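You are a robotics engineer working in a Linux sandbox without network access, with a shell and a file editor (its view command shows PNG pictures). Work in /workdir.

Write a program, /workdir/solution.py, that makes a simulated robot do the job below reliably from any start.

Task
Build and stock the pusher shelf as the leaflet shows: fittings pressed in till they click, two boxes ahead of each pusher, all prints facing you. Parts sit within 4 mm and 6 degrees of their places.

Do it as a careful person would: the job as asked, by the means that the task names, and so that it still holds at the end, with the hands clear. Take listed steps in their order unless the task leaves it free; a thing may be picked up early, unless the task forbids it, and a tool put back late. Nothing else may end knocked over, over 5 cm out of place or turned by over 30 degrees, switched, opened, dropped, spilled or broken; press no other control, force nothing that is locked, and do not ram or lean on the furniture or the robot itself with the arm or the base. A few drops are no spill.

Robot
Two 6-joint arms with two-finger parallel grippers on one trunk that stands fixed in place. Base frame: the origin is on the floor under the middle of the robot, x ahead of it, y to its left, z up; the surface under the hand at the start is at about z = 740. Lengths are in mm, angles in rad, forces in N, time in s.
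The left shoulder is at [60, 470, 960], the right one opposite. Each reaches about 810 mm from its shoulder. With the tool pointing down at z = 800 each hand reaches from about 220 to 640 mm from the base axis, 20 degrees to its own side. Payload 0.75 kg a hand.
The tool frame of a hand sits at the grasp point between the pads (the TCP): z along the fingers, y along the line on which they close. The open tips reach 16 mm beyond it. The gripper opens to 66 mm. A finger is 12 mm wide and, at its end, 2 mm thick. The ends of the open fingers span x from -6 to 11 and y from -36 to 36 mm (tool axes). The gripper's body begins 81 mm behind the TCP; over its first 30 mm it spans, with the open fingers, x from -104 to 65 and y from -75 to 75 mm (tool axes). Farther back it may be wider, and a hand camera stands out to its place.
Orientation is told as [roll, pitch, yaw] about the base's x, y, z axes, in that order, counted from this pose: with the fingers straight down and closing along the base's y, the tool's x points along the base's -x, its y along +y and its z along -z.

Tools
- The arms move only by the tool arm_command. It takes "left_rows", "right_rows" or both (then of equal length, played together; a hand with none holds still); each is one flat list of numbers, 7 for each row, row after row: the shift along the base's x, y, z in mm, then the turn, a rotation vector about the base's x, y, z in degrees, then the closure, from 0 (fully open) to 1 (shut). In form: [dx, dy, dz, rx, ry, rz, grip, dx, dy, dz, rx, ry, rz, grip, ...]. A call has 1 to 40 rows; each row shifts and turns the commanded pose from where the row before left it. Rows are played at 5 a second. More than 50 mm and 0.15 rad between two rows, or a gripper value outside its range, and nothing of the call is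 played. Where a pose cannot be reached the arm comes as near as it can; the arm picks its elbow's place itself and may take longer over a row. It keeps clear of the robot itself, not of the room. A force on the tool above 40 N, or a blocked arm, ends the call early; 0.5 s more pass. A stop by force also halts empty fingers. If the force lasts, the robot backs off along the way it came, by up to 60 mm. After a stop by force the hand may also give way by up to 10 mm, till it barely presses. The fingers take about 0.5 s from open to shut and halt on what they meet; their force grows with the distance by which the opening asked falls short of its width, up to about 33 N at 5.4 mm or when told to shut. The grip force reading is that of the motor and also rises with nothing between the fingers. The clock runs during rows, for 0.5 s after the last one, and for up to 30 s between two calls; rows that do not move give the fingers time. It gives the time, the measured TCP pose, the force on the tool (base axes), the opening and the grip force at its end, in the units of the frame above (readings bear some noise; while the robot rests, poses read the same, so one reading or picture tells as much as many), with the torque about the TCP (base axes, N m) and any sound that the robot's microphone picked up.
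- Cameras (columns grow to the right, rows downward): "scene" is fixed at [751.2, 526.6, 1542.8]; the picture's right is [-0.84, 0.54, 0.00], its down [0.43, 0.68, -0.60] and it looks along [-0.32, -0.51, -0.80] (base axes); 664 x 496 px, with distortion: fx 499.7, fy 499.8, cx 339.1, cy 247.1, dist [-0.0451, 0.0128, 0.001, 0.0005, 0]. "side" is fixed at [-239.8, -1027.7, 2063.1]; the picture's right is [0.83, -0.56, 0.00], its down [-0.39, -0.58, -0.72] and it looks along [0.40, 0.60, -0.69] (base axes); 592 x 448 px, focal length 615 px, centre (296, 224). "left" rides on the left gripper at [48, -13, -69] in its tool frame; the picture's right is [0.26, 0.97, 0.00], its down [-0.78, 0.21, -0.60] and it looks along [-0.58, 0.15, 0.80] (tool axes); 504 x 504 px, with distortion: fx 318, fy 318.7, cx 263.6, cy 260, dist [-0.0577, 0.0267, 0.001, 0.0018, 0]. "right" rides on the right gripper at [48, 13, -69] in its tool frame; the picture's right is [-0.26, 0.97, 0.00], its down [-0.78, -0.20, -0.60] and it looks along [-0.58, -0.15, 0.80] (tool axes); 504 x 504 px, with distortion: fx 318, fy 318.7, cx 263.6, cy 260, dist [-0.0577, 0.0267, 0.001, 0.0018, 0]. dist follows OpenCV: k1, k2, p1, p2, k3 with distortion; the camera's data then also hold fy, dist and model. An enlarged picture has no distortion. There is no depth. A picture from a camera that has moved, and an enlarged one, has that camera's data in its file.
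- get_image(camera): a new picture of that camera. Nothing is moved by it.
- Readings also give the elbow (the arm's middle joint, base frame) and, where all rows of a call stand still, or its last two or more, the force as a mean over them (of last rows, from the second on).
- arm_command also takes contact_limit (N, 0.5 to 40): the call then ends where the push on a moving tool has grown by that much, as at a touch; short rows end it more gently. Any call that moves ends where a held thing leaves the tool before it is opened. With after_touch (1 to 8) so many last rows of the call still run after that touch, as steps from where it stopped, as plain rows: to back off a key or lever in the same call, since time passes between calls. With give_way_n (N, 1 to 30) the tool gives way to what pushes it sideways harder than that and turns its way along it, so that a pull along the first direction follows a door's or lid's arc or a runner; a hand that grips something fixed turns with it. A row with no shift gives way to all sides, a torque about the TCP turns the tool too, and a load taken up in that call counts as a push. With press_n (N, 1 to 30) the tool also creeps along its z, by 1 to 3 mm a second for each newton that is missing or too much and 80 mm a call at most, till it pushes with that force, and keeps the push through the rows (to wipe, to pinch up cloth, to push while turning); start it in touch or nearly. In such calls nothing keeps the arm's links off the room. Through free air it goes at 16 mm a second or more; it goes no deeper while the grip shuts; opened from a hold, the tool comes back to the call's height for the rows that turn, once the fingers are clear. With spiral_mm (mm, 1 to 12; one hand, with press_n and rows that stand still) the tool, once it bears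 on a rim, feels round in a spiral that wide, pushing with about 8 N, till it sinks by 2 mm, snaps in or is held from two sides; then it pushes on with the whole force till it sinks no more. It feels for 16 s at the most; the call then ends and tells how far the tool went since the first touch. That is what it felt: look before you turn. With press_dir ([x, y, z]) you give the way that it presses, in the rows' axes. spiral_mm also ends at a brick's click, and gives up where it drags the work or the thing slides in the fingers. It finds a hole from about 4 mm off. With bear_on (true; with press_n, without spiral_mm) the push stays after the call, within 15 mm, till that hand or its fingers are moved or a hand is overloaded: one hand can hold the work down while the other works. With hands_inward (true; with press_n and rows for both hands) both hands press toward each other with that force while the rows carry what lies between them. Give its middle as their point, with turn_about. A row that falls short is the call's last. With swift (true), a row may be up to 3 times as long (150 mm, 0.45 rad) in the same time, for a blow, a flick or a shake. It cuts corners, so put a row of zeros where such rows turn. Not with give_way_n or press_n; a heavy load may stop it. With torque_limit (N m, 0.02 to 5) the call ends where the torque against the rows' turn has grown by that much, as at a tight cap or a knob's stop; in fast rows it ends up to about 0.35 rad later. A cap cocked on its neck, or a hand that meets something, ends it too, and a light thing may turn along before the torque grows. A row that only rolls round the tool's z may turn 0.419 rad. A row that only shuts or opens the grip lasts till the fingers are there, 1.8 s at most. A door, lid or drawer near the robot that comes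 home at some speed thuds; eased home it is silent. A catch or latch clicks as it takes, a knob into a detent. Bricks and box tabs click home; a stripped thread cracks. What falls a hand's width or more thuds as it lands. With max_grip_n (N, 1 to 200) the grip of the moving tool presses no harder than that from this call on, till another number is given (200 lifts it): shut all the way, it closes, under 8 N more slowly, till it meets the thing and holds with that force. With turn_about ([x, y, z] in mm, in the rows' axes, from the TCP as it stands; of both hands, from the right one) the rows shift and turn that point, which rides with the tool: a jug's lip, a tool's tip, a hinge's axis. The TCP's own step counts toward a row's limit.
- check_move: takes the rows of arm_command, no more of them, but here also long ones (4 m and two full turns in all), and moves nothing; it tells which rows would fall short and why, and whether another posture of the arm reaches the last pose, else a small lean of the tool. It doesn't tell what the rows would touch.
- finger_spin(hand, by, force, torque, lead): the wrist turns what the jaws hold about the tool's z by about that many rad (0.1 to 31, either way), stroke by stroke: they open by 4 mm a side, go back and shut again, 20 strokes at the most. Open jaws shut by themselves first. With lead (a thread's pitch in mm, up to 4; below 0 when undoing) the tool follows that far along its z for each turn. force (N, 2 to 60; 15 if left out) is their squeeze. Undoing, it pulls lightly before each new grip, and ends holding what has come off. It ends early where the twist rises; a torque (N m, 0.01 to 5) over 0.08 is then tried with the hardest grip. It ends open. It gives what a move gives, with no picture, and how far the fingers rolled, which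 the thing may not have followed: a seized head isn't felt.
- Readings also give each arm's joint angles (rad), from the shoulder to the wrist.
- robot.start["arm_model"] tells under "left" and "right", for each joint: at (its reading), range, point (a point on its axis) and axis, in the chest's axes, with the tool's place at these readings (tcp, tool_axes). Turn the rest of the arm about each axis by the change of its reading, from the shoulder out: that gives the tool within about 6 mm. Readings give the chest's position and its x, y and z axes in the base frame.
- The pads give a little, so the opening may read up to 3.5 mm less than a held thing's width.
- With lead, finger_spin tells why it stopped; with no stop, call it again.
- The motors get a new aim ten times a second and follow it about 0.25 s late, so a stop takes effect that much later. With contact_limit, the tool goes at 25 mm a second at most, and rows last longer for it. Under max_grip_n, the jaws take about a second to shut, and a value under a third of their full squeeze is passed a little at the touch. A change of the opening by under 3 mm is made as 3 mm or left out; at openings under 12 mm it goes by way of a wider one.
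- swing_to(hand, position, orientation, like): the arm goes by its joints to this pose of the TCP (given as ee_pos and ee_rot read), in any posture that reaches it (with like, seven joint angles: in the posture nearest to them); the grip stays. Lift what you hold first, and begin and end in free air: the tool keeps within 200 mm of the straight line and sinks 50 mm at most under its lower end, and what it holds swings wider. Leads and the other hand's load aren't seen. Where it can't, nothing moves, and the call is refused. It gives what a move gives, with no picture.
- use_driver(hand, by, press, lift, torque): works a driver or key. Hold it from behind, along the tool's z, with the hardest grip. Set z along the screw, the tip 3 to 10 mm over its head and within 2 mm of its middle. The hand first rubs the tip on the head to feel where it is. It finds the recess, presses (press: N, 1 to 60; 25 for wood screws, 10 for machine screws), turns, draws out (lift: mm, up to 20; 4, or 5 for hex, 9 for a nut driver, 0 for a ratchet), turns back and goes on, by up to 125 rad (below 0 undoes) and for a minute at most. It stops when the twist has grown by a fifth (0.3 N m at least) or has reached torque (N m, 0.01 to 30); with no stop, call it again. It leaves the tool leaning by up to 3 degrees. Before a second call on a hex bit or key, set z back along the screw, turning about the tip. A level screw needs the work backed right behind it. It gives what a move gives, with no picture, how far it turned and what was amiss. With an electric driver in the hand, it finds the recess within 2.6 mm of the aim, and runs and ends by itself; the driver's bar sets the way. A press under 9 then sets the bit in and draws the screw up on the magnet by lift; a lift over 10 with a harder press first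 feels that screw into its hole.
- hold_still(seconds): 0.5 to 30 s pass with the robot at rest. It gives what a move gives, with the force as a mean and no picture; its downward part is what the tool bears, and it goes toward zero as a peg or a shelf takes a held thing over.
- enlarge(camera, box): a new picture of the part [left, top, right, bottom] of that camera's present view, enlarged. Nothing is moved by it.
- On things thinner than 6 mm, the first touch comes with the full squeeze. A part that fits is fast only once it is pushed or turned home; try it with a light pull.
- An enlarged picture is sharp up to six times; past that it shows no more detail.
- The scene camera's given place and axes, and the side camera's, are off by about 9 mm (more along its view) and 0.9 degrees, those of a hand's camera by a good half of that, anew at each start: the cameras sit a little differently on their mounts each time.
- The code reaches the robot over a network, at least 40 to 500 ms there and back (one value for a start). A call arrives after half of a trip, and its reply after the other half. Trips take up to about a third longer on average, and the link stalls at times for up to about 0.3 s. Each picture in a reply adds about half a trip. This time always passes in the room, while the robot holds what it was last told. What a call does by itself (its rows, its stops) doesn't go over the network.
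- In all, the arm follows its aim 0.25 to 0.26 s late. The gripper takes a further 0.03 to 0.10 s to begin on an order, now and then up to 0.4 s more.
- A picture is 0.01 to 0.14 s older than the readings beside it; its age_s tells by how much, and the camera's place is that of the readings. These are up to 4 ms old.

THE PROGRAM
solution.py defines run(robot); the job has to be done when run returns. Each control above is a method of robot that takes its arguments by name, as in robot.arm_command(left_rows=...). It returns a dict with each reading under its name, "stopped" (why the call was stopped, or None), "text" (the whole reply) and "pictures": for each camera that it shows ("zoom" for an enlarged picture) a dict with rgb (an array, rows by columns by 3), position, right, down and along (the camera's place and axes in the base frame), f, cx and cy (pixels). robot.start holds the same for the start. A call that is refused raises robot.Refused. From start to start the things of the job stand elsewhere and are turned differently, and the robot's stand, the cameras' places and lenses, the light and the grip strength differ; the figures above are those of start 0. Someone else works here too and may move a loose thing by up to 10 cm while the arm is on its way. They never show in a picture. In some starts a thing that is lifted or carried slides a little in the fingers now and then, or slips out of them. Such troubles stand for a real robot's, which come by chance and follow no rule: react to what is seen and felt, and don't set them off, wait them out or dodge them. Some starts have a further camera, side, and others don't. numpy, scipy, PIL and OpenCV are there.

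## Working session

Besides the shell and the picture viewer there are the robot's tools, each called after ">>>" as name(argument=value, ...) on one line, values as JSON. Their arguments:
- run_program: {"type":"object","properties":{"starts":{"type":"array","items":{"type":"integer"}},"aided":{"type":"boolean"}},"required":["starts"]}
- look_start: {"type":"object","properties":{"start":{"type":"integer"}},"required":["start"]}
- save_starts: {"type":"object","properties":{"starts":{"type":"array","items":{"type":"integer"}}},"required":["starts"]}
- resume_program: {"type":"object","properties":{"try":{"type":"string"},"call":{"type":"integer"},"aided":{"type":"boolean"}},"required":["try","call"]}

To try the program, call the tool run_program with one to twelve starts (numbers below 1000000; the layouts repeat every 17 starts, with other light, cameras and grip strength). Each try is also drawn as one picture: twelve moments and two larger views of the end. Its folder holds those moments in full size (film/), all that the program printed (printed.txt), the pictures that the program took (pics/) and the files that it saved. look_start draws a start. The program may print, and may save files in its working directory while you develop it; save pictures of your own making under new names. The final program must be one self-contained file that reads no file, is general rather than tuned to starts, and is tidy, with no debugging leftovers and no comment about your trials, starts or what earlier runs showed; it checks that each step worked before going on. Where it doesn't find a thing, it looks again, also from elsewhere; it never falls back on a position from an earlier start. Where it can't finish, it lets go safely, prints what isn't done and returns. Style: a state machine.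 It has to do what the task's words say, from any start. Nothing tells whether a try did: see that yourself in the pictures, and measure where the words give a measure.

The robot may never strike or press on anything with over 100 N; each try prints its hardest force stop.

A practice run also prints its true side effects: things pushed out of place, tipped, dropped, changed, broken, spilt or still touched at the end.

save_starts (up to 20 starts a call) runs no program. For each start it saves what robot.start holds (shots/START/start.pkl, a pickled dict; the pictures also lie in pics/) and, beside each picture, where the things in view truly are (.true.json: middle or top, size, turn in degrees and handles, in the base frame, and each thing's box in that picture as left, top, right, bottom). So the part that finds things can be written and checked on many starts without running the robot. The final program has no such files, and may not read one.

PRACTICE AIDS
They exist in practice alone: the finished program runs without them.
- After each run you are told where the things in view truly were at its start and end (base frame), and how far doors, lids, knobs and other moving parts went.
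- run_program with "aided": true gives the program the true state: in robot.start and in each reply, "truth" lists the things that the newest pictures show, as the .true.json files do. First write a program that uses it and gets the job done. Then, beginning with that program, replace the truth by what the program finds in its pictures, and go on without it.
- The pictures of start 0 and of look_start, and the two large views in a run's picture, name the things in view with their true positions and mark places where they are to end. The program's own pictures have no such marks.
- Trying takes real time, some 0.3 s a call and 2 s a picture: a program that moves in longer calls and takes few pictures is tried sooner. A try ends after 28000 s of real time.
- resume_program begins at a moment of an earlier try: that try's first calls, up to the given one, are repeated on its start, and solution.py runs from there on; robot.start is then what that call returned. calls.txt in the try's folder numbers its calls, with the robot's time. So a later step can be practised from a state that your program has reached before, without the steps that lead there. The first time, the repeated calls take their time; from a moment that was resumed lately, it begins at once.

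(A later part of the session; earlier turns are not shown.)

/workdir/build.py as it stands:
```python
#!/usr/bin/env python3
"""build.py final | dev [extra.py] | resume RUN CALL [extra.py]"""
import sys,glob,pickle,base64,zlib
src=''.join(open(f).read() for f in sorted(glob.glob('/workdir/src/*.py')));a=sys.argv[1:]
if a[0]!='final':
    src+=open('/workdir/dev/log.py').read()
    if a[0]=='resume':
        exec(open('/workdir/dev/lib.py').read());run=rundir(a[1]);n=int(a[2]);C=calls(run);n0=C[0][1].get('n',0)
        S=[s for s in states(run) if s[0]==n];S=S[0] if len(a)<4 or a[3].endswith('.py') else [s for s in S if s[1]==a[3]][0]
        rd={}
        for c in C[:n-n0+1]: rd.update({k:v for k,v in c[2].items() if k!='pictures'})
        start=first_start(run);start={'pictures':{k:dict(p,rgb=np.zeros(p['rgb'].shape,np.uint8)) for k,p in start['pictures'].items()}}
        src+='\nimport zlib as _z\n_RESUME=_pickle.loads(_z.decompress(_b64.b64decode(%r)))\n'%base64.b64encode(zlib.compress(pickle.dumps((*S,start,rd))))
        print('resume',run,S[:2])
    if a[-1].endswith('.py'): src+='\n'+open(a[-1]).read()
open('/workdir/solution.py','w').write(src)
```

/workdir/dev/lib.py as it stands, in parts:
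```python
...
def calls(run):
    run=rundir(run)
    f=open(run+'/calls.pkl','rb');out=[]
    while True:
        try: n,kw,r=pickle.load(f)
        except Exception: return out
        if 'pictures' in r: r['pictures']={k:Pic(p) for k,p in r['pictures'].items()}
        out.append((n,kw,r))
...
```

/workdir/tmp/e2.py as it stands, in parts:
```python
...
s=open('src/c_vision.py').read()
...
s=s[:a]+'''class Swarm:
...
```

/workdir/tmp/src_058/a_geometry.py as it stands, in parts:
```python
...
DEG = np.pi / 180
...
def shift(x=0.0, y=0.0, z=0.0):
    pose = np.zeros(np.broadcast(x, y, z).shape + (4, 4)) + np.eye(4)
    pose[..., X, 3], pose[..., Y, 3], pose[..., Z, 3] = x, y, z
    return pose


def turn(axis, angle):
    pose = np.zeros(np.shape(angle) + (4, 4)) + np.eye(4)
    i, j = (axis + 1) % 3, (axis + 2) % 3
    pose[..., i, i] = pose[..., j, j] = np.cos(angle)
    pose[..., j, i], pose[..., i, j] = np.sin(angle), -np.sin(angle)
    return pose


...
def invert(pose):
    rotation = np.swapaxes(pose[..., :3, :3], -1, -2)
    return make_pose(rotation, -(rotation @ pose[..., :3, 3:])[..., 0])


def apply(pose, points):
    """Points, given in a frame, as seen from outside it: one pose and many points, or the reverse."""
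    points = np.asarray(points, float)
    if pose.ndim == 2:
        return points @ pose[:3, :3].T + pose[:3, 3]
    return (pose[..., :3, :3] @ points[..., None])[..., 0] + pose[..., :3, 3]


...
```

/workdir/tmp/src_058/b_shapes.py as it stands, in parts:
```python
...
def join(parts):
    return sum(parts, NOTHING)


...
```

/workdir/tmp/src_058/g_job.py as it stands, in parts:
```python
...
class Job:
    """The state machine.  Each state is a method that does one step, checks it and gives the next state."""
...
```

>>> run_program(starts=[134,135,140,133], aided=true)

```text
start 134: the program ran to its end; ended at 0 s after 0 calls; force stops 0; side effects: none; picture: runs/059_start134/film.png
truly, at the start (base frame, mm): pusher shelf deck middle [545.0, 51.0, 748.0], turned -96.0 degrees; eye cream box middle [348.0, 386.0, 781.0], turned 127.0 degrees; eye cream box middle [377.0, -259.0, 781.0], turned 63.0 degrees; neck cream box middle [410.0, 313.0, 781.0], turned 97.0 degrees; neck cream box middle [445.0, -124.0, 781.0], turned -149.0 degrees; hand cream box middle [347.0, 290.0, 781.0], turned 55.0 degrees; hand cream box middle [406.0, -187.0, 781.0], turned -156.0 degrees; price strip middle [350.0, 87.0, 764.0], turned -92.0 degrees; lane divider middle [575.0, 207.0, 762.0], turned -86.0 degrees; lane divider middle [581.0, 241.0, 762.0], turned -90.0 degrees; lane divider middle [546.0, 297.0, 745.0], turned 112.0 degrees; lane divider middle [521.0, 392.0, 745.0], turned 103.0 degrees; front fence middle [390.0, 86.0, 771.0], turned -92.0 degrees; pusher track middle [573.0, -132.0, 750.0], turned -94.0 degrees; pusher track middle [609.0, -199.0, 750.0], turned -97.0 degrees; pusher track middle [475.0, -325.0, 751.0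], turned 152.0 degrees
truly, at the end (base frame, mm): pusher shelf deck middle [545.0, 51.0, 748.0], turned -96.0 degrees; eye cream box middle [348.0, 386.0, 781.0], turned 127.0 degrees; eye cream box middle [377.0, -259.0, 781.0], turned 63.0 degrees; neck cream box middle [410.0, 313.0, 781.0], turned 97.0 degrees; neck cream box middle [445.0, -124.0, 781.0], turned -149.0 degrees; hand cream box middle [347.0, 290.0, 781.0], turned 55.0 degrees; hand cream box middle [406.0, -187.0, 781.0], turned -156.0 degrees; price strip middle [350.0, 87.0, 764.0], turned -92.0 degrees; lane divider middle [575.0, 207.0, 762.0], turned -86.0 degrees; lane divider middle [581.0, 241.0, 762.0], turned -90.0 degrees; lane divider middle [546.0, 297.0, 745.0], turned 112.0 degrees; lane divider middle [521.0, 392.0, 745.0], turned 103.0 degrees; front fence middle [390.0, 86.0, 771.0], turned -92.0 degrees; pusher track middle [573.0, -132.0, 750.0], turned -94.0 degrees; pusher track middle [609.0, -199.0, 750.0], turned -97.0 degrees; pusher track middle [475.0, -325.0, 751.0], turned 152.0 degrees
s_time(); b = before and before(s, *a, **kw)
                                             ~~~~~~^^^^^^^^^^^^^
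  File "solution.py", line 2736, in before
    with open('states.pkl', 'ab') as f: _pickle.dump((_n(), name, _dumps(job)), f)
                                                                  ~~~~~~^^^^^
  File "solution.py", line 2690, in _dumps
    f = _io.BytesIO(); _P(f).dump(dict(job.__dict__, clicks=job.link.clicks)); return f.getvalue()
                       ~~~~~~~~~~^^^^^^^^^^^^^^^^^^^^^^^^^^^^^^^^^^^^^^^^^^^^
AttributeError: Can't get local object '_STOP.<locals>.step_done'

start 135: the program ran to its end; ended at 0 s after 0 calls; force stops 0; side effects: none; picture: runs/059_start135/film.png
truly, at the start (base frame, mm): pusher shelf deck middle [495.0, 16.0, 748.0], turned -84.0 degrees; eye cream box middle [310.0, 260.0, 781.0], turned 75.0 degrees; eye cream box middle [310.0, -283.0, 781.0], turned 137.0 degrees; neck cream box middle [352.0, 359.0, 781.0], turned 41.0 degrees; neck cream box middle [376.0, -278.0, 781.0], turned -102.0 degrees; hand cream box middle [412.0, 239.0, 781.0], turned 166.0 degrees; hand cream box middle [348.0, -174.0, 781.0], turned -43.0 degrees; price strip middle [300.0, 81.0, 764.0], turned -88.0 degrees; lane divider middle [514.0, 168.0, 762.0], turned -93.0 degrees; lane divider middle [532.0, 214.0, 762.0], turned -90.0 degrees; lane divider middle [622.0, 374.0, 745.0], turned 92.0 degrees; lane divider middle [570.0, 288.0, 745.0], turned 103.0 degrees; front fence middle [340.0, 82.0, 771.0], turned -88.0 degrees; pusher track middle [556.0, -143.0, 750.0], turned -87.0 degrees; pusher track middle [594.0, -196.0, 750.0], turned 88.0 degrees; pusher track middle [635.0, -266.0, 750.0], turned 105.0 degrees
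truly, at the end (base frame, mm): pusher shelf deck middle [495.0, 16.0, 748.0], turned -84.0 degrees; eye cream box middle [310.0, 260.0, 781.0], turned 75.0 degrees; eye cream box middle [310.0, -283.0, 781.0], turned 137.0 degrees; neck cream box middle [352.0, 359.0, 781.0], turned 41.0 degrees; neck cream box middle [376.0, -278.0, 781.0], turned -102.0 degrees; hand cream box middle [412.0, 239.0, 781.0], turned 166.0 degrees; hand cream box middle [348.0, -174.0, 781.0], turned -43.0 degrees; price strip middle [300.0, 81.0, 764.0], turned -88.0 degrees; lane divider middle [514.0, 168.0, 762.0], turned -93.0 degrees; lane divider middle [532.0, 214.0, 762.0], turned -90.0 degrees; lane divider middle [622.0, 374.0, 745.0], turned 92.0 degrees; lane divider middle [570.0, 288.0, 745.0], turned 103.0 degrees; front fence middle [340.0, 82.0, 771.0], turned -88.0 degrees; pusher track middle [556.0, -143.0, 750.0], turned -87.0 degrees; pusher track middle [594.0, -196.0, 750.0], turned 88.0 degrees; pusher track middle [635.0, -266.0, 750.0], turned 105.0 degrees
s_time(); b = before and before(s, *a, **kw)
                                             ~~~~~~^^^^^^^^^^^^^
  File "solution.py", line 2736, in before
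    with open('states.pkl', 'ab') as f: _pickle.dump((_n(), name, _dumps(job)), f)
                                                                  ~~~~~~^^^^^
  File "solution.py", line 2690, in _dumps
    f = _io.BytesIO(); _P(f).dump(dict(job.__dict__, clicks=job.link.clicks)); return f.getvalue()
                       ~~~~~~~~~~^^^^^^^^^^^^^^^^^^^^^^^^^^^^^^^^^^^^^^^^^^^^
AttributeError: Can't get local object '_STOP.<locals>.step_done'

start 140: the program ran to its end; ended at 0 s after 0 calls; force stops 0; side effects: none; picture: runs/059_start140/film.png
truly, at the start (base frame, mm): pusher shelf deck middle [564.0, -68.0, 748.0], turned -93.0 degrees; eye cream box middle [314.0, 235.0, 781.0], turned 94.0 degrees; eye cream box middle [295.0, -350.0, 781.0], turned 99.0 degrees; neck cream box middle [438.0, 301.0, 781.0], turned -83.0 degrees; neck cream box middle [367.0, -356.0, 781.0], turned 80.0 degrees; hand cream box middle [518.0, 308.0, 781.0], turned 13.0 degrees; hand cream box middle [329.0, -230.0, 781.0], turned 49.0 degrees; price strip middle [364.0, -16.0, 764.0], turned -83.0 degrees; lane divider middle [408.0, 187.0, 745.0], turned 7.0 degrees; lane divider middle [561.0, 118.0, 762.0], turned -77.0 degrees; lane divider middle [636.0, 254.0, 745.0], turned -2.0 degrees; lane divider middle [525.0, 217.0, 762.0], turned -95.0 degrees; front fence middle [404.0, -11.0, 771.0], turned -83.0 degrees; pusher track middle [495.0, -227.0, 750.0], turned -91.0 degrees; pusher track middle [633.0, -321.0, 750.0], turned 135.0 degrees; pusher track middle [465.0, -427.0, 751.0], turned 160.0 degrees
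truly, at the end (base frame, mm): pusher shelf deck middle [564.0, -68.0, 748.0], turned -93.0 degrees; eye cream box middle [314.0, 235.0, 781.0], turned 94.0 degrees; eye cream box middle [295.0, -350.0, 781.0], turned 99.0 degrees; neck cream box middle [438.0, 301.0, 781.0], turned -83.0 degrees; neck cream box middle [367.0, -356.0, 781.0], turned 80.0 degrees; hand cream box middle [518.0, 308.0, 781.0], turned 13.0 degrees; hand cream box middle [329.0, -230.0, 781.0], turned 49.0 degrees; price strip middle [364.0, -16.0, 764.0], turned -83.0 degrees; lane divider middle [408.0, 187.0, 745.0], turned 7.0 degrees; lane divider middle [561.0, 118.0, 762.0], turned -77.0 degrees; lane divider middle [636.0, 254.0, 745.0], turned -2.0 degrees; lane divider middle [525.0, 217.0, 762.0], turned -95.0 degrees; front fence middle [404.0, -11.0, 771.0], turned -83.0 degrees; pusher track middle [495.0, -227.0, 750.0], turned -91.0 degrees; pusher track middle [633.0, -321.0, 750.0], turned 135.0 degrees; pusher track middle [465.0, -427.0, 751.0], turned 160.0 degrees
s_time(); b = before and before(s, *a, **kw)
                                             ~~~~~~^^^^^^^^^^^^^
  File "solution.py", line 2736, in before
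    with open('states.pkl', 'ab') as f: _pickle.dump((_n(), name, _dumps(job)), f)
                                                                  ~~~~~~^^^^^
  File "solution.py", line 2690, in _dumps
    f = _io.BytesIO(); _P(f).dump(dict(job.__dict__, clicks=job.link.clicks)); return f.getvalue()
                       ~~~~~~~~~~^^^^^^^^^^^^^^^^^^^^^^^^^^^^^^^^^^^^^^^^^^^^
AttributeError: Can't get local object '_STOP.<locals>.step_done'

start 133: the program ran to its end; ended at 0 s after 0 calls; force stops 0; side effects: none; picture: runs/059_start133/film.png
truly, at the start (base frame, mm): pusher shelf deck middle [601.0, 80.0, 748.0], turned -146.0 degrees; eye cream box middle [477.0, 416.0, 781.0], turned -91.0 degrees; eye cream box middle [366.0, -208.0, 781.0], turned -149.0 degrees; neck cream box middle [391.0, 411.0, 781.0], turned 127.0 degrees; neck cream box middle [351.0, -67.0, 781.0], turned 157.0 degrees; hand cream box middle [396.0, 293.0, 781.0], turned -96.0 degrees; hand cream box middle [416.0, -153.0, 781.0], turned -1.0 degrees; price strip middle [341.0, 151.0, 764.0], turned -88.0 degrees; lane divider middle [581.0, 245.0, 762.0], turned -90.0 degrees; lane divider middle [669.0, 300.0, 745.0], turned 104.0 degrees; lane divider middle [501.0, 305.0, 745.0], turned -82.0 degrees; lane divider middle [607.0, 413.0, 745.0], turned 75.0 degrees; front fence middle [381.0, 152.0, 771.0], turned -88.0 degrees; pusher track middle [607.0, -123.0, 750.0], turned -85.0 degrees; pusher track middle [609.0, -181.0, 750.0], turned 92.0 degrees; pusher track middle [611.0, -289.0, 751.0], turned -55.0 degrees
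truly, at the end (base frame, mm): pusher shelf deck middle [601.0, 80.0, 748.0], turned -146.0 degrees; eye cream box middle [477.0, 416.0, 781.0], turned -91.0 degrees; eye cream box middle [366.0, -208.0, 781.0], turned -149.0 degrees; neck cream box middle [391.0, 411.0, 781.0], turned 127.0 degrees; neck cream box middle [351.0, -67.0, 781.0], turned 157.0 degrees; hand cream box middle [396.0, 293.0, 781.0], turned -96.0 degrees; hand cream box middle [416.0, -153.0, 781.0], turned -1.0 degrees; price strip middle [341.0, 151.0, 764.0], turned -88.0 degrees; lane divider middle [581.0, 245.0, 762.0], turned -90.0 degrees; lane divider middle [669.0, 300.0, 745.0], turned 104.0 degrees; lane divider middle [501.0, 305.0, 745.0], turned -82.0 degrees; lane divider middle [607.0, 413.0, 745.0], turned 75.0 degrees; front fence middle [381.0, 152.0, 771.0], turned -88.0 degrees; pusher track middle [607.0, -123.0, 750.0], turned -85.0 degrees; pusher track middle [609.0, -181.0, 750.0], turned 92.0 degrees; pusher track middle [611.0, -289.0, 751.0], turned -55.0 degrees
s_time(); b = before and before(s, *a, **kw)
                                             ~~~~~~^^^^^^^^^^^^^
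  File "solution.py", line 2736, in before
    with open('states.pkl', 'ab') as f: _pickle.dump((_n(), name, _dumps(job)), f)
                                                                  ~~~~~~^^^^^
  File "solution.py", line 2690, in _dumps
    f = _io.BytesIO(); _P(f).dump(dict(job.__dict__, clicks=job.link.clicks)); return f.getvalue()
                       ~~~~~~~~~~^^^^^^^^^^^^^^^^^^^^^^^^^^^^^^^^^^^^^^^^^^^^
AttributeError: Can't get local object '_STOP.<locals>.step_done'
```

```bash
cd /workdir && cat > tmp/t_tracks.py <<'EOF'
_done=Job.step_done
def step_done(job):
    r=_done(job)
    return job.park if not any(s.kind=='track' for s in job.todo) else r
Job.step_done=step_done
EOF
./build.py dev tmp/t_tracks.py
```

```text
(no output)
```

>>> run_program(starts=[134,135,140,133], aided=true)

```text
start 134: the program ran to its end; ended at 1121 s after 554 calls; force stops 0; side effects: none; picture: runs/060_start134/film.png
truly, at the start (base frame, mm): pusher shelf deck middle [545.0, 51.0, 748.0], turned -96.0 degrees; eye cream box middle [348.0, 386.0, 781.0], turned 127.0 degrees; eye cream box middle [377.0, -259.0, 781.0], turned 63.0 degrees; neck cream box middle [410.0, 313.0, 781.0], turned 97.0 degrees; neck cream box middle [445.0, -124.0, 781.0], turned -149.0 degrees; hand cream box middle [347.0, 290.0, 781.0], turned 55.0 degrees; hand cream box middle [406.0, -187.0, 781.0], turned -156.0 degrees; price strip middle [350.0, 87.0, 764.0], turned -92.0 degrees; lane divider middle [575.0, 207.0, 762.0], turned -86.0 degrees; lane divider middle [581.0, 241.0, 762.0], turned -90.0 degrees; lane divider middle [546.0, 297.0, 745.0], turned 112.0 degrees; lane divider middle [521.0, 392.0, 745.0], turned 103.0 degrees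; front fence middle [390.0, 86.0, 771.0], turned -92.0 degrees; pusher track middle [573.0, -132.0, 750.0], turned -94.0 degrees; pusher track middle [609.0, -199.0, 750.0], turned -97.0 degrees; pusher track middle [475.0, -325.0, 751.0], turned 152.0 degrees
truly, at the end (base frame, mm): pusher shelf deck middle [548.0, -152.0, 748.0], turned -90.0 degrees; eye cream box middle [348.0, 386.0, 781.0], turned 127.0 degrees; eye cream box middle [377.0, -259.0, 781.0], turned 63.0 degrees; neck cream box middle [410.0, 313.0, 781.0], turned 97.0 degrees; neck cream box middle [378.0, -121.0, 781.0], turned 0.0 degrees; hand cream box middle [347.0, 290.0, 781.0], turned 55.0 degrees; hand cream box middle [406.0, -187.0, 781.0], turned -156.0 degrees; price strip middle [350.0, 87.0, 764.0], turned -92.0 degrees; lane divider middle [575.0, 207.0, 762.0], turned -86.0 degrees; lane divider middle [581.0, 241.0, 762.0], turned -90.0 degrees; lane divider middle [546.0, 297.0, 745.0], turned 112.0 degrees; lane divider middle [521.0, 392.0, 745.0], turned 103.0 degrees; front fence middle [390.0, 86.0, 771.0], turned -92.0 degrees; pusher track middle [556.0, -138.0, 762.0], turned -90.0 degrees; pusher track middle [556.0, -194.0, 762.0], turned -90.0 degrees; pusher track middle [556.0, -82.0, 762.0], turned -90.0 degrees
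Trouble: the right arm cannot reach that far
The right track is in.
The middle track is in.
Trouble: the left track does not go in
Trouble: the left track does not go in
Trouble: the left track does not go in
Trouble: the left track does not go in
The left track is in.
Not done: divider 1, divider 2, divider 3, divider 4, fence, first teal box, second teal box, first purple box, second purple box, first orange box, second orange box, price strip, flag

start 135: the program ran to its end; ended at 575 s after 314 calls; force stops 0; side effects: none; picture: runs/060_start135/film.png
truly, at the start (base frame, mm): pusher shelf deck middle [495.0, 16.0, 748.0], turned -84.0 degrees; eye cream box middle [310.0, 260.0, 781.0], turned 75.0 degrees; eye cream box middle [310.0, -283.0, 781.0], turned 137.0 degrees; neck cream box middle [352.0, 359.0, 781.0], turned 41.0 degrees; neck cream box middle [376.0, -278.0, 781.0], turned -102.0 degrees; hand cream box middle [412.0, 239.0, 781.0], turned 166.0 degrees; hand cream box middle [348.0, -174.0, 781.0], turned -43.0 degrees; price strip middle [300.0, 81.0, 764.0], turned -88.0 degrees; lane divider middle [514.0, 168.0, 762.0], turned -93.0 degrees; lane divider middle [532.0, 214.0, 762.0], turned -90.0 degrees; lane divider middle [622.0, 374.0, 745.0], turned 92.0 degrees; lane divider middle [570.0, 288.0, 745.0], turned 103.0 degrees; front fence middle [340.0, 82.0, 771.0], turned -88.0 degrees; pusher track middle [556.0, -143.0, 750.0], turned -87.0 degrees; pusher track middle [594.0, -196.0, 750.0], turned 88.0 degrees; pusher track middle [635.0, -266.0, 750.0], turned 105.0 degrees
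truly, at the end (base frame, mm): pusher shelf deck middle [475.0, -86.0, 748.0], turned -89.0 degrees; eye cream box middle [310.0, 260.0, 781.0], turned 75.0 degrees; eye cream box middle [310.0, -283.0, 781.0], turned 137.0 degrees; neck cream box middle [352.0, 359.0, 781.0], turned 41.0 degrees; neck cream box middle [376.0, -278.0, 781.0], turned -102.0 degrees; hand cream box middle [412.0, 239.0, 781.0], turned 166.0 degrees; hand cream box middle [348.0, -174.0, 781.0], turned -43.0 degrees; price strip middle [300.0, 81.0, 764.0], turned -88.0 degrees; lane divider middle [514.0, 168.0, 762.0], turned -93.0 degrees; lane divider middle [532.0, 214.0, 762.0], turned -90.0 degrees; lane divider middle [622.0, 374.0, 745.0], turned 92.0 degrees; lane divider middle [570.0, 288.0, 745.0], turned 103.0 degrees; front fence middle [340.0, 82.0, 771.0], turned -88.0 degrees; pusher track middle [485.0, -128.0, 762.0], turned -89.0 degrees; pusher track middle [484.0, -72.0, 762.0], turned -89.0 degrees; pusher track middle [483.0, -16.0, 762.0], turned -89.0 degrees
The right track is in.
Trouble: the track is not where it was
The middle track is in.
The left track is in.
Not done: divider 1, divider 2, divider 3, divider 4, fence, first teal box, second teal box, first purple box, second purple box, first orange box, second orange box, price strip, flag

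start 140: the program ran to its end; ended at 473 s after 243 calls; force stops 0; side effects: none; picture: runs/060_start140/film.png
truly, at the start (base frame, mm): pusher shelf deck middle [564.0, -68.0, 748.0], turned -93.0 degrees; eye cream box middle [314.0, 235.0, 781.0], turned 94.0 degrees; eye cream box middle [295.0, -350.0, 781.0], turned 99.0 degrees; neck cream box middle [438.0, 301.0, 781.0], turned -83.0 degrees; neck cream box middle [367.0, -356.0, 781.0], turned 80.0 degrees; hand cream box middle [518.0, 308.0, 781.0], turned 13.0 degrees; hand cream box middle [329.0, -230.0, 781.0], turned 49.0 degrees; price strip middle [364.0, -16.0, 764.0], turned -83.0 degrees; lane divider middle [408.0, 187.0, 745.0], turned 7.0 degrees; lane divider middle [561.0, 118.0, 762.0], turned -77.0 degrees; lane divider middle [636.0, 254.0, 745.0], turned -2.0 degrees; lane divider middle [525.0, 217.0, 762.0], turned -95.0 degrees; front fence middle [404.0, -11.0, 771.0], turned -83.0 degrees; pusher track middle [495.0, -227.0, 750.0], turned -91.0 degrees; pusher track middle [633.0, -321.0, 750.0], turned 135.0 degrees; pusher track middle [465.0, -427.0, 751.0], turned 160.0 degrees
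truly, at the end (base frame, mm): pusher shelf deck middle [554.0, -164.0, 748.0], turned -90.0 degrees; eye cream box middle [314.0, 235.0, 781.0], turned 94.0 degrees; eye cream box middle [295.0, -350.0, 781.0], turned 99.0 degrees; neck cream box middle [438.0, 301.0, 781.0], turned -83.0 degrees; neck cream box middle [367.0, -356.0, 781.0], turned 80.0 degrees; hand cream box middle [518.0, 308.0, 781.0], turned 13.0 degrees; hand cream box middle [329.0, -230.0, 781.0], turned 49.0 degrees; price strip middle [364.0, -16.0, 764.0], turned -83.0 degrees; lane divider middle [408.0, 187.0, 745.0], turned 7.0 degrees; lane divider middle [561.0, 118.0, 762.0], turned -77.0 degrees; lane divider middle [636.0, 254.0, 745.0], turned -2.0 degrees; lane divider middle [525.0, 217.0, 762.0], turned -95.0 degrees; front fence middle [404.0, -11.0, 771.0], turned -83.0 degrees; pusher track middle [562.0, -206.0, 762.0], turned -90.0 degrees; pusher track middle [563.0, -94.0, 762.0], turned -90.0 degrees; pusher track middle [563.0, -150.0, 762.0], turned -90.0 degrees
The right track is in.
The middle track is in.
The left track is in.
Not done: divider 1, divider 2, divider 3, divider 4, fence, first teal box, second teal box, first purple box, second purple box, first orange box, second orange box, price strip, flag

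start 133: the program ran to its end; ended at 863 s after 477 calls; force stops 0; side effects: none; picture: runs/060_start133/film.png
truly, at the start (base frame, mm): pusher shelf deck middle [601.0, 80.0, 748.0], turned -146.0 degrees; eye cream box middle [477.0, 416.0, 781.0], turned -91.0 degrees; eye cream box middle [366.0, -208.0, 781.0], turned -149.0 degrees; neck cream box middle [391.0, 411.0, 781.0], turned 127.0 degrees; neck cream box middle [351.0, -67.0, 781.0], turned 157.0 degrees; hand cream box middle [396.0, 293.0, 781.0], turned -96.0 degrees; hand cream box middle [416.0, -153.0, 781.0], turned -1.0 degrees; price strip middle [341.0, 151.0, 764.0], turned -88.0 degrees; lane divider middle [581.0, 245.0, 762.0], turned -90.0 degrees; lane divider middle [669.0, 300.0, 745.0], turned 104.0 degrees; lane divider middle [501.0, 305.0, 745.0], turned -82.0 degrees; lane divider middle [607.0, 413.0, 745.0], turned 75.0 degrees; front fence middle [381.0, 152.0, 771.0], turned -88.0 degrees; pusher track middle [607.0, -123.0, 750.0], turned -85.0 degrees; pusher track middle [609.0, -181.0, 750.0], turned 92.0 degrees; pusher track middle [611.0, -289.0, 751.0], turned -55.0 degrees
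truly, at the end (base frame, mm): pusher shelf deck middle [547.0, -123.0, 748.0], turned -86.0 degrees; eye cream box middle [477.0, 416.0, 781.0], turned -91.0 degrees; eye cream box middle [366.0, -208.0, 781.0], turned -149.0 degrees; neck cream box middle [391.0, 411.0, 781.0], turned 127.0 degrees; neck cream box middle [351.0, -67.0, 781.0], turned 157.0 degrees; hand cream box middle [396.0, 293.0, 781.0], turned -96.0 degrees; hand cream box middle [416.0, -153.0, 781.0], turned -1.0 degrees; price strip middle [341.0, 151.0, 764.0], turned -88.0 degrees; lane divider middle [581.0, 245.0, 762.0], turned -90.0 degrees; lane divider middle [669.0, 300.0, 745.0], turned 104.0 degrees; lane divider middle [501.0, 305.0, 745.0], turned -82.0 degrees; lane divider middle [607.0, 413.0, 745.0], turned 75.0 degrees; front fence middle [381.0, 152.0, 771.0], turned -88.0 degrees; pusher track middle [558.0, -165.0, 762.0], turned -86.0 degrees; pusher track middle [551.0, -53.0, 762.0], turned -86.0 degrees; pusher track middle [555.0, -109.0, 762.0], turned -86.0 degrees
Trouble: the deck is not where it was
The right track is in.
The middle track is in.
The left track is in.
Not done: divider 1, divider 2, divider 3, divider 4, fence, first teal box, second teal box, first purple box, second purple box, first orange box, second orange box, price strip, flag
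```

```bash
cd /workdir && cp tmp/solution_058.py solution.py; grep -n "^\[" runs/060_start134/log.txt | sed -n '18,200p' | cut -c1-150 | tail -42; awk '/reach track left/{c++} c==1' runs/060_start134/log.txt | head -60 | cut -c1-200
```

```text
139:[250 t=471] pick 
141:[252 t=474] insert 
143:[257 t=484] fit_in 
151:[271 t=509] press_home 
158:[280 t=524] step_done 
159:[280 t=524] choose 
160:[280 t=524] reach track middle track score 27 at [ 572.6 -360.5  755.8] legs [('right', 30, 8)]
165:[287 t=534] pick 
167:[289 t=538] insert 
169:[294 t=550] fit_in 
177:[306 t=573] press_home 
184:[317 t=591] step_done 
185:[317 t=591] choose 
186:[317 t=591] reach track None score 10 at [ 610.5 -308.1  755.8] legs [('right', 30, 0)]
191:[325 t=603] pick 
193:[327 t=606] set_down 
197:[334 t=620] choose 
198:[334 t=620] reach track left track score 24 at [ 565.4 -328.5  755.8] legs [('right', 30, 15)]
203:[340 t=629] pick 
205:[342 t=633] insert 
207:[347 t=644] fit_in 
228:[379 t=722] recover 
229:[380 t=725] insert 
231:[385 t=735] fit_in 
254:[419 t=809] recover 
255:[420 t=813] review 
258:[428 t=833] insert 
260:[432 t=847] fit_in 
282:[464 t=927] recover 
283:[465 t=931] insert 
285:[469 t=934] fit_in 
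310:[504 t=1018] recover 
311:[505 t=1022] set_down 
315:[514 t=1041] choose 
316:[514 t=1041] reach track left track score 25 at [ 437.8 -328.2  755.8] legs [('right', 30, 15)]
321:[521 t=1052] pick 
323:[523 t=1056] insert 
325:[527 t=1064] fit_in 
333:[542 t=1093] press_home 
340:[552 t=1110] step_done 
341:[552 t=1110] park 
342:[554 t=1121] report 
[334 t=620] reach track left track score 24 at [ 565.4 -328.5  755.8] legs [('right', 30, 15)]
      try 72 [ 0.1 -0.2  0. ]      try 72 [11.6 -3.8  0. ]      try 72 [-11.5   3.4   0. ]    337 measure tr72 de67 d=[-1.2  0.8  0.   0.   0.  -0.4] drift [-1  2  1 11  4  2] 0.1s
    339 measure tr74 de75 d=[ 0.9  0.4  0.   0.   0.  -0. ] drift [ 0  1  1 11  1  2] 0.1s
    339 home_in 0 moves left [-1.4 -0.6 -1.2]
    340 home_in 0 moves left [ 0.4 -1.1  0.4]
[340 t=629] pick 
    341 take width 28.8 tip [ 580.  -331.3  745.8]
[342 t=633] insert 
      try 57 [ 0.8 -0.4  0. ]      try 35 [ 1.9 -3.8  0. ]      try 35 [ 0.6 -1.9  0. ]      try 40 [-0.3 -4.2  0. ]      try 44 [-1.1  7.5  0. ]      try 38 [0.5 3.3 0. ]      try 41 [-1.9 -5.7  0. ]
[347 t=644] fit_in 
    350 home_in 2 moves left [-0.2 -0.1  0.6]
    352 measure de62 tr70 pu10 st29 fe0 tr69 tr60 d=[-0.7  0.3  0.   0.   0.  -0. ] drift [1 1 0 4 2 0] [ 4  0  0  3  6 -2] hand [ 1.6 -0.5 -0.6  0.5 -0.1 -0. ] 0.6s
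      sight [-0.2  0.4  7.7 -0.2  0.   0.1]
    354 ease F [-5.3 -4.5  0.1] tip [556.5 -80.6 761.5]
    356 measure de59 tr72 st26 fe0 tr67 tr57 d=[ 0.2  0.1  0.   0.   0.  -0. ] drift [2 2 1 3 1 1] [ 3  0  0  2  5 -2] hand [ 1.9 -0.4 -1.2  0.4  0.5 -0.1] 0.6s
      sight [-1.2  0.9  5.3  0.3 -0.1 -0.1]
    358 ease F [-0.3 -1.2 -2.3] tip [570.3 -73.7 764.5]
    360 measure de61 tr71 pu20 st32 tr68 tr36 d=[ 0.5 -0.5  0.   0.   0.   0.2] drift [ 2  1  1  1  2 -1] [3 0 0 5 5 0] hand [ 1.8 -0.6 -1.2  1.  -1.4 -0.6] 0.6s
      sight [-8.5 14.2  8.8  1.4  1.4  1.4]
    368 home_in 6 moves left [-0.7 -0.5 -1.2]
    370 measure de61 tr71 pu16 st21 tr71 tr51 d=[ 0.2  0.4  0.   0.   0.  -0.1] drift [1 1 0 2 0 2] [3 0 0 3 6 0] hand [ 1.6 -0.5 -1.2  0.7 -1.6 -0.7] 0.6s
      sight [-0.4 -0.9  9.2  0.2  0.3  0. ]
    372 push F [4.1 3.2 7.7] tip [555.8 -81.1 760.4]
    373 ease F [ 2.8  1.  -0.8] tip [555.2 -81.2 760.4]
    375 measure de64 tr71 pu20 st28 tr72 tr46 d=[0.3 0.7 0.  0.  0.  0.1] drift [ 1  1  0  3 -2  0] [ 2  0  0  2  5 -1] hand [ 1.6 -0.5 -1.3  0.7 -1.5 -0.6] 0.6s
      sight [-0.5 -1.4  4.9  0.5  0.8 -0.2]
    377 ease F [-5.3 -4.6 -0.2] tip [584.8 -92.6 770.3]
    379 measure de69 tr68 or0 tr68 tr61 d=[-1.1  0.1  0.   0.   0.  -0.2] drift [2 1 0 4 1 2] [ 3  0  0  2  9 -1] hand [ 1.4 -0.6 -1.2  0.3 -1.5 -0. ] 0.7s
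      sight [10.9 28.2 14.3  3.7  3.2 -0.7]
  TROUBLE in fit_in the left track does not go in
[379 t=722] recover 
[380 t=725] insert 
      try 70 [ 0.4 -1.   0. ]      try 36 [ 1.  -1.2  0. ]      try 31 [ 0.  -8.3  0. ]      try 53 [  2.9 -11.8   0. ]      try 57 [-2.1  9.9  0. ]      try 40 [ 2.9 -3.8  0. ]      try 37 [ 3.4 -4.9
[385 t=735] fit_in 
    391 home_in 5 moves left [-0.5  0.3 -2. ]
    393 measure de69 tr72 pu25 st27 fe0 tr64 tr49 d=[ 0.4  0.7  0.   0.   0.  -0. ] drift [2 2 1 0 3 2] [2 1 1 1 5 3] hand [ 1.5 -0.5 -1.5  0.  -1.4 -0.1] 0.7s
      sight [ 0.4  0.3  9.6  0.3  0.4 -0.1]
    395 push F [1.2 0.9 7.8] tip [558.4 -80.9 760.1]
    396 ease F [ 3.8  4.6 -0.2] tip [559.7 -80.5 761. ]
    398 measure de69 tr71 pu18 st30 tr65 tr49 d=[-0.4  0.1  0.   0.   0.   0. ] drift [2 1 1 2 3 1] [2 0 0 0 7 3] hand [ 1.6 -0.4 -1.5 -0.  -1.1 -0.1] 0.7s
      sight [-1.5  3.8  5.7  1.3  0.9  0.2]
    400 ease F [-2.5 -3.3 -0.2] tip [567.2 -78.8 761.6]
    402 measure de66 tr70 pu0 tr62 tr52 d=[-0.3 -0.1  0.   0.   0.  -0.1] drift [1 0 0 6 2 1] [3 0 1 0 8 0] hand [ 1.3 -0.5 -1.8  0.3 -3.1 -0.4] 0.7s
      sight [-3.9 11.6  7.2  2.4  2.7  1.5]
    407 home_in 3 moves left [-0.5  0.3  0.4]
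    409 measure de69 tr73 pu25 st28 tr64 tr45 d=[0.9 0.1 0.  0.  0.  0.2] drift [ 2  1  1  2  3 -1] [2 0 1 2 6 1] hand [ 1.4 -0.5 -1.9  0.7 -3.2 -0.2] 0.8s
      sight [ 1.1 -3.3  7.   0.7  0.1 -0.1]
    410 home_in 1 moves left [-0.4 -0.4  0.9]
    412 push F [ 0.4  1.5 10.7] tip [556.5 -80.3 760.9]
    413 ease F [ 6.3  5.5 -1.1] tip [556.3 -80.1 761.3]
    415 measure de69 tr72 pu19 st42 tr68 tr42 d=[-0.5  0.3  0.   0.   0.   0. ] drift [ 3  1  1  3  3 -1] [2 0 0 0 7 2] hand [ 1.5 -0.4 -2.   0.8 -3.5 -0.2] 0.7s
      sight [-1.8 -0.2  6.   1.4  1.   0.3]
    417 ease F [-2.1 -3.4 -1.2] tip [561.2 -61.1 767.1]
    419 measure de66 tr70 pu3 tr63 tr40 d=[-0.1 -1.1  0.   0.   0.  -0.1] drift [ 3  1  1 -4  8  1] [ 4  0  0 -1  5  3] hand [ 1.7 -0.4 -1.9  1.5 -6.4  0.3] 0.6s
      sight [-20.7   5.   12.1   1.5   3.5   0.2]
  TROUBLE in fit_in the left track does not go in
[419 t=809] recover 
[420 t=813] review 
      try 70 [2.9 1.6 0. ]      try 32 [ -2.7 -13.7   0. ]      try 32 [  0.6 -14.6   0. ]    428 measure pu72 de74 st9 or69 fl71 d=[ 2.5 -0.5  0.   0.   0.   0.4] drift [ 2  1  1  1 -1  3] [ 2  1  1 
    428 measure or72 de68 pu70 te71 tr54 tr59 d=[-0.   1.3  0.   0.   0.  -0.1] drift [2 2 1 1 1 5] [2 2 1 1 1 5] hand [ 1.7 -0.4 -1.9  1.5 -6.4  0.3] 0.6s
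```

```bash
cd /workdir && export OMP_NUM_THREADS=1 OPENBLAS_NUM_THREADS=1; cat > tmp/q.py <<'EOF'
exec(open('/workdir/dev/lib.py').read())
C=calls('060_start134')
def rel(n):
    T=C[n][2].get('truth')
    if not T: return
    T=T['things'] if isinstance(T,dict) else T
    d=[t for t in T if 'deck' in t['name']]
    if not d: return
    d=d[0];P=shift(*d['centre'])@turn(Z,d['yaw']*DEG)
    out=[]
    for t in T:
        if 'track' in t['name']:
            p=apply(invert(P),t['centre'])
            if abs(p[0])<110 and abs(p[1])<60: out.append('%s z %.1f foot %s yaw %.1f tilt %.1f'%(np.round(p[:2],1),t['centre'][2],t.get('foot_top_z'),t['yaw']-d['yaw'],t['tilt']))
    print(n,C[n][0],d['centre'],'|',' | '.join(out[-3:]))
for n in list(range(257,308))+list(range(345,420))+list(range(525,553)):
    if C[n][0] in('enlarge',): rel(n)
print([t for t in C[356][2]['truth'] if 'track' in t['name']][0] if isinstance(C[356][2]['truth'],list) else C[356][2]['truth'].keys())
EOF
python3 tmp/q.py; sed -n '143,157p;169,183p;325,339p' runs/060_start134/log.txt | cut -c1-190; grep -n "track" src/b_shapes.py; grep -n "def way_in" -A22 src/b_shapes.py
```

```text
257 enlarge [548.0, -151.0, 748.0] | [43.  4.] z 777.0 foot [765.0, 789.0] yaw 0.0 tilt 1.0
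263 enlarge [548.0, -151.0, 748.0] | [43.  9.] z 768.0 foot [757.0, 780.0] yaw 0.0 tilt 2.0
268 enlarge [548.0, -151.0, 748.0] | [42.  8.] z 765.0 foot [753.0, 776.0] yaw 0.0 tilt 2.0
294 enlarge [548.0, -151.0, 748.0] | [-12.   4.] z 780.0 foot [769.0, 791.0] yaw 0.0 tilt 1.0 | [42.  8.] z 762.0 foot [751.0, 772.0] yaw 0.0 tilt 0.0
298 enlarge [548.0, -151.0, 748.0] | [-13.   9.] z 768.0 foot [757.0, 779.0] yaw 0.0 tilt 1.0 | [42.  8.] z 762.0 foot [751.0, 772.0] yaw 0.0 tilt 0.0
303 enlarge [548.0, -151.0, 748.0] | [-14.   9.] z 763.0 foot [752.0, 775.0] yaw 0.0 tilt 1.0 | [42.  8.] z 762.0 foot [751.0, 772.0] yaw 0.0 tilt 0.0
347 enlarge [548.0, -151.0, 748.0] | [-14.   8.] z 762.0 foot [751.0, 772.0] yaw 0.0 tilt 0.0 | [42.  8.] z 762.0 foot [751.0, 772.0] yaw 0.0 tilt 0.0 | [-72.   5.] z 783.0 foot [772.0, 794.0] yaw 0.0 tilt 1.0
352 enlarge [548.0, -151.0, 748.0] | [-14.   8.] z 762.0 foot [751.0, 772.0] yaw 0.0 tilt 0.0 | [42.  8.] z 762.0 foot [751.0, 772.0] yaw 0.0 tilt 0.0 | [-70.   9.] z 768.0 foot [758.0, 779.0] yaw 0.0 tilt 0.0
356 enlarge [548.0, -151.0, 748.0] | [-14.   8.] z 762.0 foot [751.0, 772.0] yaw 0.0 tilt 0.0 | [42.  8.] z 762.0 foot [751.0, 772.0] yaw 0.0 tilt 0.0 | [-71.  10.] z 766.0 foot [755.0, 776.0] yaw 0.0 tilt 0.0
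360 enlarge [548.0, -151.0, 748.0] | [-14.   8.] z 762.0 foot [751.0, 772.0] yaw 0.0 tilt 0.0 | [42.  8.] z 762.0 foot [751.0, 772.0] yaw 0.0 tilt 0.0 | [-78.  23.] z 770.0 foot [757.0, 783.0] yaw 2.0 tilt 2.0
370 enlarge [548.0, -151.0, 748.0] | [-14.   8.] z 762.0 foot [751.0, 772.0] yaw 0.0 tilt 0.0 | [42.  8.] z 762.0 foot [751.0, 772.0] yaw 0.0 tilt 0.0 | [-70.   8.] z 770.0 foot [759.0, 781.0] yaw 0.0 tilt 0.0
375 enlarge [548.0, -151.0, 748.0] | [-14.   8.] z 762.0 foot [751.0, 772.0] yaw 0.0 tilt 0.0 | [42.  8.] z 762.0 foot [751.0, 772.0] yaw 0.0 tilt 0.0 | [-70.   8.] z 766.0 foot [754.0, 777.0] yaw 0.0 tilt 1.0
379 enlarge [548.0, -151.0, 748.0] | [-14.   8.] z 762.0 foot [751.0, 772.0] yaw 0.0 tilt 0.0 | [42.  8.] z 762.0 foot [751.0, 772.0] yaw 0.0 tilt 0.0 | [-59.  36.] z 775.0 foot [759.0, 791.0] yaw -1.0 tilt 5.0
385 enlarge [548.0, -151.0, 748.0] | [-14.   8.] z 762.0 foot [751.0, 772.0] yaw 0.0 tilt 0.0 | [42.  8.] z 762.0 foot [751.0, 772.0] yaw 0.0 tilt 0.0 | [-65.  21.] z 795.0 foot [782.0, 807.0] yaw 0.0 tilt 2.0
393 enlarge [548.0, -151.0, 748.0] | [-14.   8.] z 762.0 foot [751.0, 772.0] yaw 0.0 tilt 0.0 | [42.  8.] z 762.0 foot [751.0, 772.0] yaw 0.0 tilt 0.0 | [-69.   9.] z 770.0 foot [759.0, 781.0] yaw 0.0 tilt 1.0
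398 enlarge [548.0, -151.0, 748.0] | [-14.   8.] z 762.0 foot [751.0, 772.0] yaw 0.0 tilt 0.0 | [42.  8.] z 762.0 foot [751.0, 772.0] yaw 0.0 tilt 0.0 | [-71.  13.] z 766.0 foot [754.0, 779.0] yaw 0.0 tilt 2.0
402 enlarge [548.0, -151.0, 748.0] | [-14.   8.] z 762.0 foot [751.0, 772.0] yaw 0.0 tilt 0.0 | [42.  8.] z 762.0 foot [751.0, 772.0] yaw 0.0 tilt 0.0 | [-74.  20.] z 768.0 foot [754.0, 782.0] yaw 2.0 tilt 5.0
409 enlarge [548.0, -151.0, 748.0] | [-14.   8.] z 762.0 foot [751.0, 772.0] yaw 0.0 tilt 0.0 | [42.  8.] z 762.0 foot [751.0, 772.0] yaw 0.0 tilt 0.0 | [-69.   6.] z 768.0 foot [756.0, 779.0] yaw 0.0 tilt 1.0
415 enlarge [548.0, -151.0, 748.0] | [-14.   8.] z 762.0 foot [751.0, 772.0] yaw 0.0 tilt 0.0 | [42.  8.] z 762.0 foot [751.0, 772.0] yaw 0.0 tilt 0.0 | [-71.   9.] z 767.0 foot [754.0, 779.0] yaw 0.0 tilt 2.0
419 enlarge [548.0, -151.0, 748.0] | [-14.   8.] z 762.0 foot [751.0, 772.0] yaw 0.0 tilt 0.0 | [42.  8.] z 762.0 foot [751.0, 772.0] yaw 0.0 tilt 0.0 | [-90.  14.] z 773.0 foot [760.0, 786.0] yaw 0.0 tilt 4.0
527 enlarge [548.0, -152.0, 748.0] | [-14.   8.] z 762.0 foot [751.0, 772.0] yaw 0.0 tilt 0.0 | [42.  8.] z 762.0 foot [751.0, 772.0] yaw 0.0 tilt 0.0 | [-69.  11.] z 804.0 foot [793.0, 816.0] yaw 0.0 tilt 1.0
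534 enlarge [548.0, -152.0, 748.0] | [-14.   8.] z 762.0 foot [751.0, 772.0] yaw 0.0 tilt 0.0 | [42.  8.] z 762.0 foot [751.0, 772.0] yaw 0.0 tilt 0.0 | [-70.   9.] z 770.0 foot [759.0, 781.0] yaw 0.0 tilt 0.0
539 enlarge [548.0, -152.0, 748.0] | [-14.   8.] z 762.0 foot [751.0, 772.0] yaw 0.0 tilt 0.0 | [42.  8.] z 762.0 foot [751.0, 772.0] yaw 0.0 tilt 0.0 | [-70.   9.] z 763.0 foot [752.0, 774.0] yaw 0.0 tilt 0.0
{'name': 'pusher track', 'centre': [556.0, -137.0, 762.0], 'size': [30.0, 140.0, 21.0], 'yaw': -90.0, 'tilt': 0, 'foot_top_z': [751.0, 772.0]}
[257 t=484] fit_in 
    261 home_in 3 moves left [-0.7  0.3  0.2]
    263 measure de68 tr74 tr41 tr48 d=[0.7 0.1 0.  0.  0.  0. ] drift [ 2  1  0 -3  5  3] [ 5  2  1  3  2 -2] hand [ 0.2 -0.5 -0.3  2.  -0.3  0.1] 0.7s
      sight [ 0.7  0.3  7.8  0.8 -0.  -0.1]
    265 push F [-4.1 -2.1  9. ] tip [ 556.4 -194.9  759.9]
    266 ease F [5.8 2.4 0.8] tip [ 556.5 -194.5  760.2]
    268 measure de68 tr73 tr42 tr59 d=[ 0.1  0.1  0.   0.   0.  -0.1] drift [ 3  1  0 -4  4  3] [ 5  2  0  2  3 -2] hand [ 0.2 -0.5 -0.4  1.5 -0.4  0.1] 0.7s
      sight [-0.2 -0.1  4.2  1.   0.7  0.1]
[271 t=509] press_home 
    274 home_in 0 moves left [-0.6  0.1 -1.1]
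    276 push F [-3.1 -2.   7.4] tip [ 561.5 -195.8  764.3]
    277 push F [ 2.6  0.2 13.6] tip [ 561.5 -195.9  764.2]
      heard snap
    278 push F [ 2.9  2.4 15. ] tip [ 561.8 -196.2  763.2]
    279 ease F [ 4.1  2.1 -1. ] tip [ 561.6 -196.1  763.5]
[294 t=550] fit_in 
    296 home_in 1 moves left [-0.6  0.3  0.5]
    298 measure de69 tr73 tr67 tr47 d=[ 0.6 -1.   0.   0.   0.   0.1] drift [ 0  2  0  3 -3 -5] [ 3  1  1  3  2 -3] hand [ 0.1 -0.5  1.6  1.5 -0.5  0.2] 0.7s
      sight [0.4 0.6 7.6 0.1 0.1 0.3]
    300 push F [-5.3 -2.9  8.2] tip [ 558.3 -137.8  760.2]
    301 ease F [-1.1 -0.9 -1.6] tip [ 558.2 -137.8  760.8]
    303 measure de71 tr72 tr64 tr48 d=[0.3 0.3 0.  0.  0.  0.1] drift [ 1  2  0  3 -4 -7] [ 2  1  1  3  1 -3] hand [ 0.2 -0.5  1.5  1.4 -0.4  0.1] 0.6s
      sight [-0.  -0.1  2.6  0.1  0.2  0.6]
[306 t=573] press_home 
    311 home_in 2 moves left [1.2 0.5 0.6]
    313 push F [-6.8 -3.8  9.4] tip [ 563.4 -139.2  764.7]
    314 push F [-6.8 -5.7 15.3] tip [ 563.6 -139.4  764.2]
      heard snap
    315 push F [-4.9 -2.  17.8] tip [ 563.1 -139.5  763.5]
    316 ease F [ 0.1 -0.1  0.8] tip [ 563.4 -139.3  764. ]
[527 t=1064] fit_in 
    532 home_in 4 moves left [ 0.3 -0.5 -1.6]
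    534 measure de64 tr68 pu12 st26 tr64 tr52 d=[ 0.2  0.8  0.   0.   0.  -0.1] drift [ 2  1  1  3  6 -2] [3 0 0 2 8 1] hand [-0.3 -0.5  1.5 -0.4 -0.1 -0.1] 0.9s
      sight [ 0.1 -0.2  9.3  0.1 -0.6  0. ]
    536 push F [0.1 0.  8.5] tip [541.5 -82.3 760.8]
    537 ease F [-4.8 -4.1  0.4] tip [541.4 -82.6 761.4]
    539 measure de67 tr67 pu10 st46 fe0 tr61 tr49 d=[1.1 0.6 0.  0.  0.  0.1] drift [3 1 1 0 2 0] [2 0 0 1 7 2] hand [-0.3 -0.5  1.5 -0.4 -0.3 -0.2] 0.9s
      sight [ 0.   0.   2.5  0.5 -0.7 -0.1]
[542 t=1093] press_home 
    546 home_in 1 moves left [-0.3 -1.  -1.5]
    548 push F [-2.6 -2.2  8.7] tip [562.8 -80.5 765.9]
    549 push F [-1.3 -2.  13.7] tip [562.7 -80.5 765.6]
      heard snap
    550 push F [ 7.2  6.  16.7] tip [562.7 -80.3 764.6]
    551 ease F [2.7 4.6 1.6] tip [563.2 -79.8 765.1]
171:    "track": Shape(blocks(GREY, (-15, 15, -70, 70, 0, 9), (-15, 15, 62, 70, 9, 21))
278:    "track": [pinches(X, 30, along_y(5.2, -15, 0, 15, 30), flush=True), pinches(Y, 3.5, [(0, -65.2, 47, 0)], merit=-8),
302:    *(Step(1, f"{lane} track", "track", shift(x, POCKET_Y, POCKET_FLOOR)) for lane, x in zip(LANES, TRACK_X)),
311:REVERSIBLE, CLICKING = ("divider",), ("track", "divider", "fence", "flag")
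328:    waiting = {"track": 24, "flag": 30}.get(step.kind, 52)
314:def way_in(step):
315-    """The part's poses on the deck, from where it waits to where it is let go.
316-
317-    The strip leans forward, so that the rear finger clears the fence and the boxes.  The fence comes down a
318-    little short of its slot, as a hand that meets a rim skids away from its shoulder.
319-    """
320-    if step.kind in BOX_LOOKS:
321-        second = step.name.startswith("second")
322-        return np.array([shift(step.seat[X, 3], y, z) for y, z in
323-                         ((-92 if second else -84, 66), (-48, 66), (-49, 39 if second else 21))])
324-    rim = DECK_TOP - step.seat[Z, 3]
325-    if step.kind == "strip":
326-        return np.array([shift(0, y, z) @ step.seat @ turn(X, 14 * DEG) for y, z in ((-2, 60), (-2, rim + 3), (0, 0))])
327-    short = 1.2 * (step.kind == "fence")
328-    waiting = {"track": 24, "flag": 30}.get(step.kind, 52)
329-    return np.array([shift(short, -short, z) @ step.seat for z in (waiting, rim + 3, 0)])
```

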